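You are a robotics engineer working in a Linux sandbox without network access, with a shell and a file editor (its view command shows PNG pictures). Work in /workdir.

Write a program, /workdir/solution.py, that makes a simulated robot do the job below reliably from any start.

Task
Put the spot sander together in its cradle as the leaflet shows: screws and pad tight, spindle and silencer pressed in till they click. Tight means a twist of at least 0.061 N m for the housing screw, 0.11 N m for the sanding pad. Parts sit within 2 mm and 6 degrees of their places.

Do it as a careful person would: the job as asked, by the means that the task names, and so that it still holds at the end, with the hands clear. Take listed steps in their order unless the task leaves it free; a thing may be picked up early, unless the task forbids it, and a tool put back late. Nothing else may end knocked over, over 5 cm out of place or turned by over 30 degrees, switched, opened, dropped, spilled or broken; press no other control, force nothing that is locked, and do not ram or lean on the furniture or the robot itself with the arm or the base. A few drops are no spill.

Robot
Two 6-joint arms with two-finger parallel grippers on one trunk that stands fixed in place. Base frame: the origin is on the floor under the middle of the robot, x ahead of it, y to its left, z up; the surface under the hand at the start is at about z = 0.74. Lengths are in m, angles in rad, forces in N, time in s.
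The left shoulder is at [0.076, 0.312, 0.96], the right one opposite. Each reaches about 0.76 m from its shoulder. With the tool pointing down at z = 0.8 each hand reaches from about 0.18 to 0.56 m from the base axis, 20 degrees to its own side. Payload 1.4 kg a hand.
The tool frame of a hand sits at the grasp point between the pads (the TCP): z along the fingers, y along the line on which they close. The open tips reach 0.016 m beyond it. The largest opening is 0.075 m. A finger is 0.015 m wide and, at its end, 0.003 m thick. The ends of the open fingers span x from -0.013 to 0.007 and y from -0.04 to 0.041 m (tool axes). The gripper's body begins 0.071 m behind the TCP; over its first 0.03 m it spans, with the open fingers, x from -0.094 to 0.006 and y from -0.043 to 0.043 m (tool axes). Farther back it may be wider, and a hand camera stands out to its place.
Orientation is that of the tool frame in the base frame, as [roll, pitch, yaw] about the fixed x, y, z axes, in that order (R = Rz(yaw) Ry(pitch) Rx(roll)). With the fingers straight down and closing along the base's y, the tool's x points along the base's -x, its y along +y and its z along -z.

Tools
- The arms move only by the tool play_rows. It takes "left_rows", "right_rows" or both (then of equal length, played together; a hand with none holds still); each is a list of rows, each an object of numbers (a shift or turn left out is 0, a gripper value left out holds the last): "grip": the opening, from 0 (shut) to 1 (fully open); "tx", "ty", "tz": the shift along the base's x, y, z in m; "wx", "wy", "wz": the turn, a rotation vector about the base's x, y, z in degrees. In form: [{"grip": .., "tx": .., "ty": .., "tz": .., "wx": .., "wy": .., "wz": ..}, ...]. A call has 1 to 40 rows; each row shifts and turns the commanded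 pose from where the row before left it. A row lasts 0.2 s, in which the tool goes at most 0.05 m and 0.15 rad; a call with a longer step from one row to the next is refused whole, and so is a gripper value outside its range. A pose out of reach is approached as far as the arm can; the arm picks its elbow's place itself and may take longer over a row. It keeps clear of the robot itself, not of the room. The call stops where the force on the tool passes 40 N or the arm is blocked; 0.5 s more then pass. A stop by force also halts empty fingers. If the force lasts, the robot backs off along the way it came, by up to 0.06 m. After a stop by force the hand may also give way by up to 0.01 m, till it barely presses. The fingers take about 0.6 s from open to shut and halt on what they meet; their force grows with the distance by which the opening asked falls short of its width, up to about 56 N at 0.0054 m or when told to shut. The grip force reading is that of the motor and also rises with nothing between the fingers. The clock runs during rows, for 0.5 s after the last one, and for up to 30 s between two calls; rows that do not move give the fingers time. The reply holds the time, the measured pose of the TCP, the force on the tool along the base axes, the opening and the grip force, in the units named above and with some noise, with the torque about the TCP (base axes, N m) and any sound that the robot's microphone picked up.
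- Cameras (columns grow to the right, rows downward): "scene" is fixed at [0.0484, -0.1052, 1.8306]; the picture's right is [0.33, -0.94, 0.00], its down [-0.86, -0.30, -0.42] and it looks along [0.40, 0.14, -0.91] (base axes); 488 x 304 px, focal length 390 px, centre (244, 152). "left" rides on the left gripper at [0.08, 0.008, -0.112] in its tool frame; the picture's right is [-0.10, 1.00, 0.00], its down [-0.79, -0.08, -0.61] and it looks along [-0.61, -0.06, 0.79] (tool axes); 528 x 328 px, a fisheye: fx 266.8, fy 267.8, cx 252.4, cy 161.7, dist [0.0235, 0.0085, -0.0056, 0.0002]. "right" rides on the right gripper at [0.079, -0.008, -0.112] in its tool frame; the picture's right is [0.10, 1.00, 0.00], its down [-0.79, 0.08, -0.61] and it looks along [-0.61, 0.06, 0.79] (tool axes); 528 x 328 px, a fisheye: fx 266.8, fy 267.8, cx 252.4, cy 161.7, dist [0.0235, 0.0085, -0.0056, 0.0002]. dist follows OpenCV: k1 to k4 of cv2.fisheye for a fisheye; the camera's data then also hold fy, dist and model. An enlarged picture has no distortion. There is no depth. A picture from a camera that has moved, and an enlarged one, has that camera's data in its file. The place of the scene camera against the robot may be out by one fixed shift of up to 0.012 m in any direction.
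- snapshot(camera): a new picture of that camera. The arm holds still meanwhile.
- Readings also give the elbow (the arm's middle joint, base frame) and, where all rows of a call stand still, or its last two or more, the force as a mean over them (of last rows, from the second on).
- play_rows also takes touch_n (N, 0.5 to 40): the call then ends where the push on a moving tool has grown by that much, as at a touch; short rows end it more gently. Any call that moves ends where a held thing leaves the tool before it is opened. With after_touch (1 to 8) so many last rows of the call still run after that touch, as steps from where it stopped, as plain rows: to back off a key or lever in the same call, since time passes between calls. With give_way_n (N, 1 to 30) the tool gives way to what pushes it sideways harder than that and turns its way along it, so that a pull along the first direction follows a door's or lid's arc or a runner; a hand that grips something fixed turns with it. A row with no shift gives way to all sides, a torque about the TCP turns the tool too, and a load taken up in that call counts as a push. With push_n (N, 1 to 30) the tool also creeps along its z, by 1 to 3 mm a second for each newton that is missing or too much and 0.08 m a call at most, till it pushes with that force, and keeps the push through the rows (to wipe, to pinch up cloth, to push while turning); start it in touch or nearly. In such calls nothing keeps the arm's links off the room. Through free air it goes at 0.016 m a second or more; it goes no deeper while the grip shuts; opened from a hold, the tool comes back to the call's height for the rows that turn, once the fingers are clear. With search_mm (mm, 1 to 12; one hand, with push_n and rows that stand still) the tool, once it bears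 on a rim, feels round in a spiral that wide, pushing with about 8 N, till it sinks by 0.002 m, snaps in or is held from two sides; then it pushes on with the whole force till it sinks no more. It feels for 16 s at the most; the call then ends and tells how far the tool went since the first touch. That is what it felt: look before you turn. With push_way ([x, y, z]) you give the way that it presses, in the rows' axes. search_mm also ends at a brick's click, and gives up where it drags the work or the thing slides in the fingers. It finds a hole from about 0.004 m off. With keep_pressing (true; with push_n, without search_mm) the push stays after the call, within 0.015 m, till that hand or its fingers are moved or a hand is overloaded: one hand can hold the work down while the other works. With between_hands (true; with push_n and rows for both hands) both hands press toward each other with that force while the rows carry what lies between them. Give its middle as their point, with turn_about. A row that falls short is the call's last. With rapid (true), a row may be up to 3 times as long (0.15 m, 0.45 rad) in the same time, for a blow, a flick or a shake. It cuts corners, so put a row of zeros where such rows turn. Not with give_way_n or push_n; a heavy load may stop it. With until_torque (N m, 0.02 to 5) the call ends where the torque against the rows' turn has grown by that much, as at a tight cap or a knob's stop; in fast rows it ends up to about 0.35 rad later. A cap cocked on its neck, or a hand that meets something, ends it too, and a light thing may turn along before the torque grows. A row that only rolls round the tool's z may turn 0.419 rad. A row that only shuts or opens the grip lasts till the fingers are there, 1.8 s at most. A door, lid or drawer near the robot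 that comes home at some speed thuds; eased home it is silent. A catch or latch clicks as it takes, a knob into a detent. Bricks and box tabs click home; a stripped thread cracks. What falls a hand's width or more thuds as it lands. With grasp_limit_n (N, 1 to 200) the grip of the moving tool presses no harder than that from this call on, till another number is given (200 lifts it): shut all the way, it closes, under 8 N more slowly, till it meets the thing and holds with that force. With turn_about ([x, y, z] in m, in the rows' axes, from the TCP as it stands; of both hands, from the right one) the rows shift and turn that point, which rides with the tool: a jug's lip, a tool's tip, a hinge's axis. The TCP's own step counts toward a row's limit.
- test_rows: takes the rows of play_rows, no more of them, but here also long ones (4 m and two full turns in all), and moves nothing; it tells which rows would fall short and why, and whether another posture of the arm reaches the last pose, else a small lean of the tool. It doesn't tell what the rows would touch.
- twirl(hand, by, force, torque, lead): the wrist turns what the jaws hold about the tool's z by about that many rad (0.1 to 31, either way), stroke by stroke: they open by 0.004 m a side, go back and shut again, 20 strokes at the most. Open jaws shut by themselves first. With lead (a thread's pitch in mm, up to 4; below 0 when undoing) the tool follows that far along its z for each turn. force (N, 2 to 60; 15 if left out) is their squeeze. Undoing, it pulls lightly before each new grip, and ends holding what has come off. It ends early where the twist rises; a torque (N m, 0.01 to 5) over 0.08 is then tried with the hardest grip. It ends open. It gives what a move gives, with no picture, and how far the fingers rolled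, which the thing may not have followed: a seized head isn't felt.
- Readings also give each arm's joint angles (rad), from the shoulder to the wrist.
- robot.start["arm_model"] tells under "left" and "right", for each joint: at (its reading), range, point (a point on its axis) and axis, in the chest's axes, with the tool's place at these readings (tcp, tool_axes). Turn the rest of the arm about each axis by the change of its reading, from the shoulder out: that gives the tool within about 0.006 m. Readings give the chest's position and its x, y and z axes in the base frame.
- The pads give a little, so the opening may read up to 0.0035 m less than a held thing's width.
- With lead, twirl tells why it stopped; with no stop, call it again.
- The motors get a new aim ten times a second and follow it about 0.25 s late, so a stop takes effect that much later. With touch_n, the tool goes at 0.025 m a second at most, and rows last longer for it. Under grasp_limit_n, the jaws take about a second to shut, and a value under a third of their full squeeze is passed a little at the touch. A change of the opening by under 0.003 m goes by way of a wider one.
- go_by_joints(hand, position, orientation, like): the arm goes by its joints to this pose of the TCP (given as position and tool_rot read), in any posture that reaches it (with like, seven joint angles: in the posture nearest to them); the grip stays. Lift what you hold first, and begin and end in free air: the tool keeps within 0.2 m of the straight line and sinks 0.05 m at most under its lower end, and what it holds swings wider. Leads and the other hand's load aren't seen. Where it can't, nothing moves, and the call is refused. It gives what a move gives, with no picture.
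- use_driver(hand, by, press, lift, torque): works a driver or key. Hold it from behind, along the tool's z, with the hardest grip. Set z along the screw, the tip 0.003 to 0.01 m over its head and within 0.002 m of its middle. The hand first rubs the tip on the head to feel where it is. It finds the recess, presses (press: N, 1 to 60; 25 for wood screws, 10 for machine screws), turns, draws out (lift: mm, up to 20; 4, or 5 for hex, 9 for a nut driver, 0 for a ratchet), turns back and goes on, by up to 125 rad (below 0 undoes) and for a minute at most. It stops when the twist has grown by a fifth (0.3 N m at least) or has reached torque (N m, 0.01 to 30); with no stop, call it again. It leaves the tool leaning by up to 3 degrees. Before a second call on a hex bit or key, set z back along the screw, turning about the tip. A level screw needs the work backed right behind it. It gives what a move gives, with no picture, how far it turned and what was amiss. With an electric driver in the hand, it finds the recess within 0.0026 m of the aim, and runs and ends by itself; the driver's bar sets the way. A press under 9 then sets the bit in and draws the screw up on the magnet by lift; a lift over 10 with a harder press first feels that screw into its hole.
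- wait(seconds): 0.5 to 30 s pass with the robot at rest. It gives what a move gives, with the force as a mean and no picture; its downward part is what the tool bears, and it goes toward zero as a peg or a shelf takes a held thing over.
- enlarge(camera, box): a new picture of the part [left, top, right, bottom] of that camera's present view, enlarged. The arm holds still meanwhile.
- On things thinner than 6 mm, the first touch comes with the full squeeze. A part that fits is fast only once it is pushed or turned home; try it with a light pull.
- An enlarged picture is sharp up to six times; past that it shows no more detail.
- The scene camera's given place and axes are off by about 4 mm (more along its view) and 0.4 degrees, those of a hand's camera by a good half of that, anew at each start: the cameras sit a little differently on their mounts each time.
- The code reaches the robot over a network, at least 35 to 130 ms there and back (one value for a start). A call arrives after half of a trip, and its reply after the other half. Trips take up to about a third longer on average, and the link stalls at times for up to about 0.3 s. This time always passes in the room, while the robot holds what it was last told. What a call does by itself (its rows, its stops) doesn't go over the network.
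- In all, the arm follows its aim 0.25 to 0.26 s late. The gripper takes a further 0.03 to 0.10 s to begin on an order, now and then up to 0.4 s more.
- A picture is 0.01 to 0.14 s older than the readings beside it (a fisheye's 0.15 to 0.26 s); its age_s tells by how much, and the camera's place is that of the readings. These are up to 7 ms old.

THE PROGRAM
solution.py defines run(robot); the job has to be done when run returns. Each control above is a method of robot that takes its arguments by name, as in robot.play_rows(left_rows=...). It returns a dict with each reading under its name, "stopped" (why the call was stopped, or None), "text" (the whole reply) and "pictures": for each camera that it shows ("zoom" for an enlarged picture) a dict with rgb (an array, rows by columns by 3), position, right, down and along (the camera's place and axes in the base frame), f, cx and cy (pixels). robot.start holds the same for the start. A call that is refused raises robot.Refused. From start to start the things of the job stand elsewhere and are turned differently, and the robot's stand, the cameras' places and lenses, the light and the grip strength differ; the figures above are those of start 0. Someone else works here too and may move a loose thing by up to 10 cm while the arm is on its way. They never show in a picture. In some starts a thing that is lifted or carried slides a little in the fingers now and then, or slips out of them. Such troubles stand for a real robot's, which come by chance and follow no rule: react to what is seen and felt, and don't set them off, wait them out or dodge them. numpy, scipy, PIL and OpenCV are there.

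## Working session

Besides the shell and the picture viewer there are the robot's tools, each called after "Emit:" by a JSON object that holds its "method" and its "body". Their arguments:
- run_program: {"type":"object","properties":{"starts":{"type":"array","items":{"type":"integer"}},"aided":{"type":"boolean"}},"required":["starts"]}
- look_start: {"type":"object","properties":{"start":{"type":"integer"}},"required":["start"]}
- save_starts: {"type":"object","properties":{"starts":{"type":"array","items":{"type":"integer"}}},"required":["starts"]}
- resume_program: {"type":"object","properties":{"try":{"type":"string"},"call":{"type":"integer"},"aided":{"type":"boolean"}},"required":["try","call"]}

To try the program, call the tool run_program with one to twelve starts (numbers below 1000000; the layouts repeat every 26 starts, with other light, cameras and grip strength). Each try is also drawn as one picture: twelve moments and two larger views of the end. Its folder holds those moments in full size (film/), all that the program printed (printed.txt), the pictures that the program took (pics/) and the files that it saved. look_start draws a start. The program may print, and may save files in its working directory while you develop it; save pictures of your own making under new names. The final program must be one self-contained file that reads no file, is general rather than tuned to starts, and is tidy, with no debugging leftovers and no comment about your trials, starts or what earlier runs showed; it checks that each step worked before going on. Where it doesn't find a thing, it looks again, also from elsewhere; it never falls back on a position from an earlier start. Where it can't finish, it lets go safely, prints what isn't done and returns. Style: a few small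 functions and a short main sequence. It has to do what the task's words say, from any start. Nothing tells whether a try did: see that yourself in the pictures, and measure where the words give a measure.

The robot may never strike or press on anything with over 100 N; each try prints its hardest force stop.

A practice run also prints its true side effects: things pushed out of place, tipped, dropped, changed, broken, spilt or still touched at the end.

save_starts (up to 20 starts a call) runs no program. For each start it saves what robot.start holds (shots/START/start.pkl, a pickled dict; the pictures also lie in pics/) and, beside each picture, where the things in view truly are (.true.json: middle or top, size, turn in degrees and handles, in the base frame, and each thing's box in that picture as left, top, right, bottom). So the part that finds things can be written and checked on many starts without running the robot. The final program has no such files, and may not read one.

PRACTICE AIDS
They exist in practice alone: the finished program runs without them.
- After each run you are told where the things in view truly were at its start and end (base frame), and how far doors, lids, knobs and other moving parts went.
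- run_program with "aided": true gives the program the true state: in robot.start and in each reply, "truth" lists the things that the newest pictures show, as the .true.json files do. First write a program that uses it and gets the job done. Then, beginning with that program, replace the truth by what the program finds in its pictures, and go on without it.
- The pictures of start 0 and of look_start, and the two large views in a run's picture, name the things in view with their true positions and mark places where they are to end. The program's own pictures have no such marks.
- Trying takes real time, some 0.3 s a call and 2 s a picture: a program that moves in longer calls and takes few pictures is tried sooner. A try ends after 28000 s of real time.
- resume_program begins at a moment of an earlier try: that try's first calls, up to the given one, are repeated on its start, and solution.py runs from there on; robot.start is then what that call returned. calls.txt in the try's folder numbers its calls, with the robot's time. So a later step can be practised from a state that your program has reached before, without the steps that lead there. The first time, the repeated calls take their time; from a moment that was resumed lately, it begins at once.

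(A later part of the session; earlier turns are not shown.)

```bash
cd /workdir && ls src tools && wc -l src/* && cat tools/mk.sh && cat tools/x9.py
```

```text
src:
a_kin.py
b_shape.py
c_models.py
d_vision.py
e_arm.py
f_plan.py
g_bench.py
h_hands.py
i_steps.py
j_survey.py
k_main.py

tools:
an1.py
an10.py
an11.py
an12.py
an13.py
an14.py
an15.py
an16.py
an17.py
an2.py
an3.py
an4.py
an5.py
an6.py
an7.py
an8.py
an9.py
bp.py
cr.py
crop.py
dev.py
downs.py
e2.py
e3.py
e4.py
ed.py
ex.py
fake.py
ff.py
ff2.py
kin0.py
lay.py
lay2.py
lays.py
lib.py
mk.sh
mont.py
pf.py
pf2.py
pf3.py
pf4.py
sim.py
t1.py
t2.py
t3.py
t4.py
t5.py
t6.py
v1.py
x1.py
x2.py
x3.py
x4.py
x5.py
x6.py
x7.py
x8.py
x9.py
   140 src/a_kin.py
   139 src/b_shape.py
   147 src/c_models.py
   216 src/d_vision.py
   296 src/e_arm.py
   174 src/f_plan.py
   214 src/g_bench.py
   335 src/h_hands.py
   138 src/i_steps.py
   152 src/j_survey.py
   120 src/k_main.py
  2071 total
#!/bin/bash
cd /workdir; cat src/[a-y]_*.py tools/dev.py "$@" > solution.py; python3 -c "compile(open('solution.py').read(),'s','exec')"
TRIES=4;LIMIT=5400
def before(b,k):
    global TRIES,VERBOSE
    if k>=21: TRIES=2;VERBOSE=True
def skip(st,k): return st in (4,7,8,10) and (5<=k<=9 or 14<=k<=15 or 17<=k<=18)
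```

```bash
cd /workdir && cat src/e_* src/f_*
```

```text
# ---------------------------------------------------------------- an arm and where its hand truly is

class Trouble(Exception):
    """A step did not work."""


class Calibration:
    """A Kalman filter for the errors of an arm's readings.

    Its state: for each joint an offset, a passing error, a gain, a sag and a backlash; then the place of
    the base in the bench frame and a turn of the camera on its mount.
    """
    PASSING = np.array([1.5, 1.5, 2.5, 4, 2.5, 4]) * 1e-3
    USUAL = np.array([0, 0.9, 1.5, 0.6, 0, 0])
    BACKLASH = np.array([2.9, 1.5, 1.8, 2, 2, 2.4]) * 1e-3
    FRICTION = np.array([3.5, 6, 4, 3, 2, 3]) * 1e-3

    def __init__(self, hand, base):
        self.hand, self.lash, self.drag = hand, np.zeros(6), np.zeros(6)
        self.x = np.r_[np.zeros(12), np.zeros(12), -self.BACKLASH, base, np.zeros(3)]
        self.P = np.diag(np.r_[[0.05] * 6, self.PASSING, [0.012] * 6, 0, [0.05] * 4, 0, [0.0007] * 6,
                               0.008, 0.008, 0.004, [0.004] * 3] ** 2)

    @property
    def base(self):
        return self.x[30:33]

    def terms(self, q, lash):
        return np.ones(6), np.ones(6), q - self.USUAL, levers(q), self.lash if lash is None else lash

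    def true_joints(self, q, lash=None):
        return q + sum(term * x for term, x in zip(self.terms(q, lash), self.x[:30].reshape(5, 6)))

    def true_pose(self, q):
        return shifted(forward(self.hand, self.true_joints(q)), self.base)

    def read_joints(self, T, lash=None):
        """What the joints read with the tool truly at T."""
        true = q = joints(self.hand, shifted(T, -self.base))
        for _ in range(3):
            q = q + true - self.true_joints(q, lash)
        return q

    def follow(self, change):
        """Takes a change of the joints' aims through their friction and their backlash."""
        pull = self.drag + change
        self.drag = np.clip(pull, -self.FRICTION, self.FRICTION)
        self.lash = np.clip(self.lash + (pull - self.drag) / self.BACKLASH, -1, 1)

    def moved(self, change):
        keep = np.ones(len(self.x))
        keep[6:12] = np.exp(-np.linalg.norm(change) / 0.4 - 0.02)
        self.x, self.P = self.x * keep, self.P * np.outer(keep, keep)
        self.P[6:12, 6:12] += np.diag((1 - keep[6:12] ** 2) * self.PASSING ** 2)

    def effect(self, q, camera, p):
        """How each state shifts and turns what the camera places at p."""
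        _, points, axes = linkage(self.hand, self.true_joints(q))
        about_joints = np.vstack([np.cross(axes, p - points - self.base).T, axes.T])
        about_camera = np.vstack([np.cross(camera[:3, :3].T, p - camera[:3, 3]).T, camera[:3, :3]])
        return np.hstack([*(about_joints * term for term in self.terms(q, None)), np.eye(6, 3), about_camera])

    def correct(self, q, camera, seen, known, cov):
        """Learns from a fit of a thing whose pose is known to cov, and returns the thing's likeliest pose."""
        H = self.effect(q, camera, seen.T[:3, 3])
        miss = gap(seen.T, known)
        rough = doubt(*(0.1 + 0.06 * np.linalg.norm(miss.reshape(2, 3), axis=1) / (MM, DEG)))
        weight = np.linalg.inv(H @ self.P @ H.T + 2 * seen.cov + rough + cov)
        gain = self.P @ H.T @ weight
        self.x, self.P = self.x + gain @ miss, self.P - gain @ H @ self.P
        return nudged(known, -cov @ weight @ miss)


def fisheye_pixel(picture, d):
    off_axis = np.hypot(d[0], d[1])
    a = np.arctan2(off_axis, d[2])
    r = a * np.polyval([*picture['dist'][::-1], 1], a * a) / max(off_axis, 1e-9)
    return np.array([picture['cx'] + picture['f'] * r * d[0], picture['cy'] + picture['fy'] * r * d[1]])


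class Arm:
    """An arm. It comes to every exact place from above and with each joint from the same side, so that
    friction and backlash always leave about the same lead between a joint's aim and its reading."""
    SIDES = np.array([-1, 1, 1, -1, -1, -1])
    ASIDE = np.array([14, 12, 14, 4, 11, 13]) * 1e-3
    LEAD = SIDES * np.array([3.5, 6.5, 3.5, 4, 3, 2.5]) * 1e-3
    MOST = np.array([14, 25, 45, 30, 22, 20]) * 1e-3
    STIFFNESS = np.array([80, 80, 80, 10, 10, 10])

    def __init__(self, robot, hand, base):
        self.robot, self.hand, self.model = robot, hand, Calibration(hand, base)
        self.q, self.held, self.in_hand, self.clicked = None, None, None, False
        self.lead, self.unsure = self.LEAD, False
        self.take(robot.start)
        self.aim = forward(hand, self.q)
        picture = robot.start['pictures'][hand]
        self.lens = self.mount = inv(self.aim) @ camera_pose(picture)
        self.optics = {k: picture[k] for k in ('f', 'fy', 'cx', 'cy', 'dist')} | {'size': np.array(picture['rgb'].shape[1::-1])}

    def read(self, T):
        q = joints(self.hand, T)
        if self.q is not None:
            self.model.moved(q - self.q)
        self.q, self.pinned = q, None

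    def take(self, reply):
        h = self.hand
        self.read(pose(reply[h + '_position'], Rotation.from_euler('xyz', reply[h + '_tool_rot']).as_matrix()))
        self.width = reply[h + '_grip_width']
        self.clicked |= any(line.startswith('heard') and ('snap' in line or 'click' in line) for line in reply.get('text', '').splitlines())

    @property
    def T(self):
        return self.pinned if self.pinned is not None else self.model.true_pose(self.q)

    @property
    def camera(self):
        return self.T @ self.lens @ pose(R=rot(self.model.x[33:]))

    def slack(self, T):
        q = self.model.read_joints(T)
        return np.minimum(slack(q), slack(self.model.true_joints(q)))

    def bearing(self, p):
        """The direction in which the arm reaches out to p."""
        out = p - self.model.base - SHOULDER[self.hand]
        return np.arctan2(out[1], out[0])

    def play(self, aims, width=None, **options):
        """Plays a row for each commanded pose, with one width or one each; returns why the call was stopped, if it was."""
        steps = list(zip(aims, np.broadcast_to(width, len(aims))))
        while steps:
            rows, played = [], [self.aim]
            for aim, width in steps[:40]:
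                d = gap(played[-1], aim)
                shift, turn = d[:3].round(4), (d[3:] / DEG).round(1)
                played.append(nudged(played[-1], np.r_[shift, turn * DEG]))
                rows.append(dict(zip(('tx', 'ty', 'tz', 'wx', 'wy', 'wz'), np.r_[shift, turn].tolist())))
                if width is not None:
                    rows[-1]['grip'] = float(np.clip(width / WIDEST, 0, 1))
            try:
                reply = self.robot.play_rows(**{self.hand + '_rows': rows}, **options)
            except self.robot.Refused as refusal:
                raise Trouble(f'the {self.hand} arm refused a move: {refusal}')
            for change in np.diff(joints(self.hand, np.array(played)), axis=0):
                self.model.follow(change)
            self.take(reply)
            stopped = str(reply['stopped'] or '')
            self.aim, steps = (forward(self.hand, self.q), []) if stopped else (played[-1], steps[40:])
            self.unsure |= bool(stopped) or 'out of reach' in reply['text']
        if self.held and ('left the tool' in stopped or self.width < self.held.hold.width / 2):
            part, self.held = self.held, None
            raise Trouble(f'the {part.name} slipped out of the fingers')
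        return stopped

    def grip(self, width, **options):
        return self.play([self.aim], width, **options)

    def find_aim(self):
        """After a stop it is unsure what pose the robot aims at; a drop in free air shows it."""
        self.unsure = False
        self.move(self.drop(self.T), 0.02)
        self.aim = forward(self.hand, self.aim_for(self.T))

    def lead_by(self, change):
        extra = self.lead + change - self.LEAD
        self.lead = self.LEAD + extra / max(np.abs(extra / self.MOST).max(), 1)

    def strain(self, q, force):
        """How far the joints' aims must lead for the fingertips to bear on something with that force."""
        T, points, axes = linkage(self.hand, self.model.true_joints(q))
        return np.cross(axes, carry(T, [0, 0, 0.013]) - points) @ force / self.STIFFNESS

    def aim_for(self, T):
        q = self.model.read_joints(T, self.SIDES)
        return q + self.lead + self.strain(q, UP * (self.held.weight if self.held else 0))

    def aims_along(self, poses):
        """Joint aims that lead the tool along these poses, whichever way each joint then turns."""
        sides = np.tanh(np.gradient(self.model.read_joints(poses), axis=0) / 0.004)
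        return self.model.read_joints(poses, sides) + self.lead + (sides - self.SIDES) * self.model.FRICTION

    def rows(self, aims, step=0.04, turn=0.14):
        return [T for a, b in zip(aims, aims[1:]) for T in sweep(self.hand, a, b, step, turn)]

    def move(self, aims, step=0.04, **options):
        """Goes through these joint aims, in rows at most a step long."""
        return self.play(self.rows([joints(self.hand, self.aim), *aims], step), **options)

    def go(self, *poses, **options):
        return self.move([self.aim_for(T) for T in (*poses, poses[-1])], **options)

    def rise(self, by, step=0.012):
        self.go(self.T, *climb(self, self.T, self.T[2, 3] + by), step=step)

    def press(self, q, force):
        """Bears down with that force at the place where these joint aims would hold the tool."""
        return self.move([q + self.strain(q, -force * UP)] * 2, 0.005)

    def wiggle(self, size):
        """Circles with the wrist about the present aim, outward and in again."""
        q, turns = joints(self.hand, self.aim), np.arange(1, 24) * np.pi / 4
        self.move([q + size * np.sin(a / 6) ** 0.5 * np.array([0, 0, 0, np.cos(a), np.sin(a), np.sin(a / 1.5)]) for a in turns] + [q])

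    def shove(self, by, step):
        """Moves the present aim so that a free tool would shift by that much."""
        self.move([joints(self.hand, self.aim) + self.aim_for(shifted(self.T, by)) - self.aim_for(self.T)] * 2, step)

    def drop(self, T, high=0.01, fine=False):
        """Joint aims that come down to T from that much higher. In a fine drop the shoulder does not turn."""
        aims = [self.aim_for(shifted(T, up * UP)) for up in (high, 6.6 * MM, 3.3 * MM, 0, 0)]
        return [aims[0] - self.SIDES * self.ASIDE * (np.arange(6) >= fine)] * 2 + aims

    def change_for(self, T, fine=False):
        """The change of the joints that takes the tool to T; a fine one leaves the shoulder's turn to the wrist."""
        change = self.model.read_joints(T) - self.model.read_joints(self.T)
        if not fine:
            return change
        _, points, axes = linkage(self.hand, self.q)
        tip = carry(forward(self.hand, self.q) @ self.in_hand, [0, 0, 0])
        J = np.vstack([np.cross(axes, tip - points).T / (0.1 * MM), axes.T / (0.5 * DEG)])
        return np.r_[0, np.linalg.lstsq(J[:, 1:], J @ change, rcond=None)[0]]

    def settle(self, T, high, within=1.5 * MM, tries=5):
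        """Drops to T until the readings agree; tells whether they roughly do."""
        for k in range(tries):
            aims = self.drop(T, high)
            self.move(aims[2:3] * (k > 0) + aims, 0.02)
            miss = gap(self.T, T)
            self.lead_by(self.change_for(T) * (0.5 if k else 0.6))
            off = max(np.hypot(*miss[:2]), abs(miss[2]))
            if off < within * (1 + k / 5):
                break
        return off < 4 * MM

    def body(self):
        """The hand's shapes, each with its pose."""
        return [(shape, self.T @ at) for shape, at in fingers(self.width) + [(PALM, np.eye(4))]]

    def limbs(self):
        """The whole arm as obstacles to the other."""
        _, points, _ = linkage(self.hand, self.model.true_joints(self.q))
        line = [a + (b - a) * k for a, b in ((points[2], points[3]), (points[3], points[4])) for k in (0, 0.25, 0.5, 0.75)]
        return self.body() + [(CAMERA, self.T)] + [(LINK, pose(p + self.model.base)) for p in line]

    def look(self, p, radius):
        """An enlarged picture of the ball of that radius around p."""
        d = carry(inv(self.camera), p)
        return self.enlarge(fisheye_pixel(self.optics, d), np.clip(self.optics['f'] * radius / np.linalg.norm(d), 30, 160))

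    def enlarge(self, middle, half):
        middle = np.clip(middle, half, self.optics['size'] - half)
        picture = self.robot.enlarge(camera=self.hand, box=np.r_[middle - half, middle + half].tolist())['pictures']['zoom']
        self.read(camera_pose(picture) @ inv(self.mount))
        view = View(picture, self.camera)
        view.blockers = [(shape, T, 1.2 * MM) for shape, T in self.body()]
        return view

    def learn(self, view, seen, known, cov=np.zeros((6, 6))):
        """Corrects the arm's errors, and the view's pose, by a fit in that view."""
        before, self.pinned = self.camera, None
        T = self.model.correct(self.q, view.T, seen, known, cov)
        view.shift(self.camera @ inv(before))
        return T

    def pin(self, view, T):
        """Takes the view's exact pose, and with it the tool's until the arm moves."""
        change = T @ inv(view.T)
        self.pinned = change @ self.T
        view.shift(change)

    def find_fingers(self):
        """Places the camera against the open fingers."""
        view = self.look(carry(self.T, [0, 0, -0.003]), 0.058)
        view.T, view.blockers, group = self.mount, [], fingers(self.width)
        found = search(view, group, np.eye(4), doubt(5, 0.2), 0.009)
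        if found.match > 0.6:
            self.lens = inv(found.T) @ self.mount
        return found.match > 0.6


WIDEST = 0.075


def sweep(hand, a, b, step, turn=0.14):
    """Tool poses along the straight way between two sets of joint angles, at most a step and a turn apart."""
    count = 1
    while True:
        poses = [forward(hand, a + (b - a) * k / count) for k in range(count + 1)]
        gaps = np.array([gap(A, B) for A, B in zip(poses, poses[1:])])
        most = max(np.linalg.norm(gaps[:, :3], axis=1).max() / step, np.linalg.norm(gaps[:, 3:], axis=1).max() / turn)
        if most <= 1:
            return poses[1:]
        count = int(count * most) + 1


# ---------------------------------------------------------------- parts, and the ways to hold them

LEANS = np.arange(-30, 55, 6) * DEG
HEADINGS = np.arange(0, 360, 4) * DEG


Hold = namedtuple('Hold', 'width low force')
Seat = namedtuple('Seat', 'mate pose depth stop clicks thread')
Thread = namedtuple('Thread', 'rest turns light hard torque')
Rack = namedtuple('Rack', 'thing pose')


def hold(width, low, force=40):
    """A hold across a width, with the fingertips so far above the part's foot (mm), and its squeeze."""
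    return Hold(width * MM, low * MM, force)


def seat(mate, pose, depth, stop=0, clicks=False, thread=None):
    """A pose on a mate. The part enters a depth above it and is let go a stop above it (mm).

    On a thread it rests that high (m) at first; so many turns with a light grip (N) run it down, and a hard one tests the torque.
    """
    return Seat(mate, pose, depth * MM, stop * MM, clicks, thread)


def lying(tilt, middle, height):
    """The rest of a long part that lies tilted that much, with the point that far up its axis at that height (mm)."""
    return pose(height * MM * UP, rot((0, tilt * DEG, 0))) @ flat(0, 0, -middle * MM)


def grasps_for(low, leans=LEANS, headings=HEADINGS, inset=0):
    """Tool poses in a part's frame, by lean and heading; the part's axis crosses the pads near their lowest corner."""
    def grasp(heading, lean):
        aside = 2.8 * MM * np.clip(lean / (25 * DEG), -1, 1)
        height = low + (5 * MM - abs(aside)) * abs(np.sin(lean))
        return tool(height * UP, heading, lean) @ flat(-0.55 * MM - aside, 0, inset - 0.016)
    return np.array([[grasp(heading, lean) for heading in headings] for lean in leans])


class Thing:
    """Something on the bench; it has a place once it has been found. It looks the same after a turn by its period
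    (0 if round), and may lie on the table in any of its rests."""

    def __init__(self, name, shape, period=0, place=None, rack=None, rests=(np.eye(4),)):
        self.name, self.shape, self.period, self.rests = name, shape, period * DEG, rests
        self.place, self.rack, self.home, self.sits = place, rack, rack, None
        self.group = [(shape, np.eye(4))]

    @property
    def T(self):
        if self.sits is not None:
            return self.seat.mate.T @ self.sits
        if self.rack:
            return None if self.rack.thing.T is None else self.rack.thing.T @ self.rack.pose
        return self.place

    goal = T


class Part(Thing):
    """A part of the sander. It lies loose or stands in a rack, until it sits on its mate; its weight is in N."""

    def __init__(self, name, shape, period, weight, hold, seat, play=(0.3, 0.5), rack=None, rests=(np.eye(4),), **ways):
        super().__init__(name, shape, period, None, rack, rests)
        self.weight, self.hold, self.seat = weight, hold, seat
        self.turns_left = seat.thread.turns if seat.thread else 0
        self.play = doubt((play[0], play[0], 0.1), (0.1, 0.1, play[1]))
        self.grasps = grasps_for(hold.low, **ways) if hold else None

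    @property
    def goal(self):
        mate = self.seat.mate
        return (mate.goal if mate.sits is None else mate.T) @ self.seat.pose

    def seats(self):
        """The poses on its mate that are as good as each other."""
        return np.array([self.seat.pose @ flat(yaw=a) for a in np.arange(0, 6.28, self.period or 4 * DEG)])

    def balls(self):
        """Balls that fill its round or boxed outline."""
        balls = []
        for s in self.shape.solids:
            r, z0, z1 = s[2:] if s.ndim == 1 else (self.shape.high[0], self.shape.low[2], self.shape.high[2])
            size = min(r, (z1 - z0) / 2, 4 * MM)
            for z in np.linspace(z0 + size, z1 - size, int((z1 - z0) / 0.008) + 1):
                for ring in {r - size, (r - size) / 2}:
                    balls += [(*polar(ring, a), z, size) for a in np.linspace(0, 360, int(ring / MM) + 1, endpoint=False)]
        return np.array(balls)


def clearance(poses, balls, obstacles, most=0.02, floor=-np.inf):
    """For each tool pose, how far the balls stay from the obstacles, up to `most`."""
    points, found = carry(poses, balls[:, :3]), np.full(len(poses), most)
    low, high = points.min(1), points.max(1)
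    for shape, T in obstacles:
        corners = carry(T, np.array(np.meshgrid(*zip(shape.low, shape.high))).reshape(3, -1).T)
        a, b = corners.min(0) - most, corners.max(0) + most
        if ((low < b + 0.04) & (high > a - 0.04)).all(1).any():
            i, j = np.nonzero(((points > a - balls[:, 3:]) & (points < b + balls[:, 3:])).all(2))
            np.minimum.at(found, i, shape.distance(carry(inv(T), points[i, j]), floor - T[2, 3]) - balls[j, 3])
    return found


def reach_ease(arm, tools, rise):
    """How easily the arm takes these tool poses, and the same a rise higher; minus infinity if it can't."""
    room = np.minimum(arm.slack(tools), arm.slack(shifted(tools, rise * UP)) + 0.02)
    q = arm.model.read_joints(tools)
    camera = carry(tools, [arm.lens[:3, 3]])[..., 0, 2]
    lean = np.arcsin(np.clip(-tools[..., 2, 0], -1, 1))
    roll = np.abs(tools[..., 2, 1])
    ease = np.minimum(room, 0.2) / 0.2 - 0.7 * np.abs(lean - 12 * DEG) - 0.1 * np.abs(q[..., 5]) - roll
    return np.where((room > 0.04) & (camera > 0.022) & (roll < 0.45), ease - 30 * np.maximum(0.035 - camera, 0), -np.inf)


def hold_ease(arm, tools, width, rise, obstacles, floor=-np.inf):
    """reach_ease, counting also how much room the hand has there and on its way up."""
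    ease = reach_ease(arm, tools, rise)
    tips = [(x, side * (width + OPENING) / 2, 0.016) for x in (-4.5 * MM, 5.6 * MM) for side in (-1, 1)]
    ease[carry(tools, tips)[..., 2].min(-1) < 0] = -np.inf
    able, balls = ease > -np.inf, hand_balls(width + OPENING)
    if able.any():
        room = np.min([clearance(shifted(tools[able], up * UP), hand_balls(w), obstacles, 7 * MM, floor)
                       for up, w in ((0, width), (0, width + OPENING), (0.015, width + OPENING), (0.035, width + OPENING))], 0)
        over_table = carry(tools[able], balls[:, :3])[..., 2] - balls[:, 3] - 0.15 * (0.016 - balls[:, 2]).clip(0, 0.08)
        room = np.minimum(room, over_table[:, balls[:, 2] < -0.01].min(1))
        ease[able] += np.where(room > 0.3 * MM, 1.5 * np.sqrt(np.maximum(room, 0) / (7 * MM)) - 1.5, -np.inf)
    return ease


OPENING = 9 * MM


def any_turn(part, ease):
    """For each grasp, the best ease among the turns that leave the part looking the same."""
    steps = round(part.period / (2 * np.pi) * ease.shape[1]) or 1
    return np.max([np.roll(ease, k, 1) for k in range(0, ease.shape[1], steps)], 0)


def both(a, b):
    return np.minimum(a, b) + 0.2 * np.maximum(np.maximum(a, b), -9)


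# ---------------------------------------------------------------- ways through the air

def raised(arm, T, height):
    """T lifted to that height, and drawn in toward the shoulder as far as the reach demands."""
    a = arm.bearing(T[:3, 3])
    poses = np.array([shifted(T, [-k * np.cos(a), -k * np.sin(a), height - T[2, 3]]) for k in np.arange(0, 0.2, 0.004)])
    room = arm.slack(poses)
    return poses[np.argmax(np.minimum(room, 0.04))]


def climb(arm, T, height):
    return [raised(arm, T, z) for z in np.linspace(T[2, 3], height, max(int((height - T[2, 3]) / 0.02 + 1.9), 0))[1:]]


def route(arm, goal, balls, obstacles):
    """The lowest way to the goal that keeps clear: the poses of its climb, and those of its descent."""
    best = (-np.inf, [], [goal])
    for height in (0, 0.07, 0.1, 0.13, 0.16, 0.19, 0.23):
        up, down = climb(arm, arm.T, height), climb(arm, goal, height)[::-1] + [goal]
        q = joints(arm.hand, shifted(np.array([arm.T] + up + down), -arm.model.base))
        poses = shifted(np.array([T for a, b in zip(q, q[1:]) for T in sweep(arm.hand, a, b, 0.012)]), arm.model.base)
        poses = np.array([arm.T, *poses])
        room = clearance(poses, balls, obstacles)
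        room = np.minimum(room, (carry(poses, balls[:, :3])[..., 2] - balls[:, 3]).min(1))
        gone = np.r_[0, np.cumsum(np.linalg.norm(np.diff(poses[:, :3, 3], axis=0), axis=1))]
        need = np.minimum(np.minimum(room[0] + 0.12 * gone, room[-1] + 0.12 * (gone[-1] - gone)) - 2.5 * MM, 0.015)
        best = max(best, ((room - need).min() - 0.002 * height, up, down), key=lambda way: way[0])
        if (room >= need).all():
            return up, down
    return best[1:]
```

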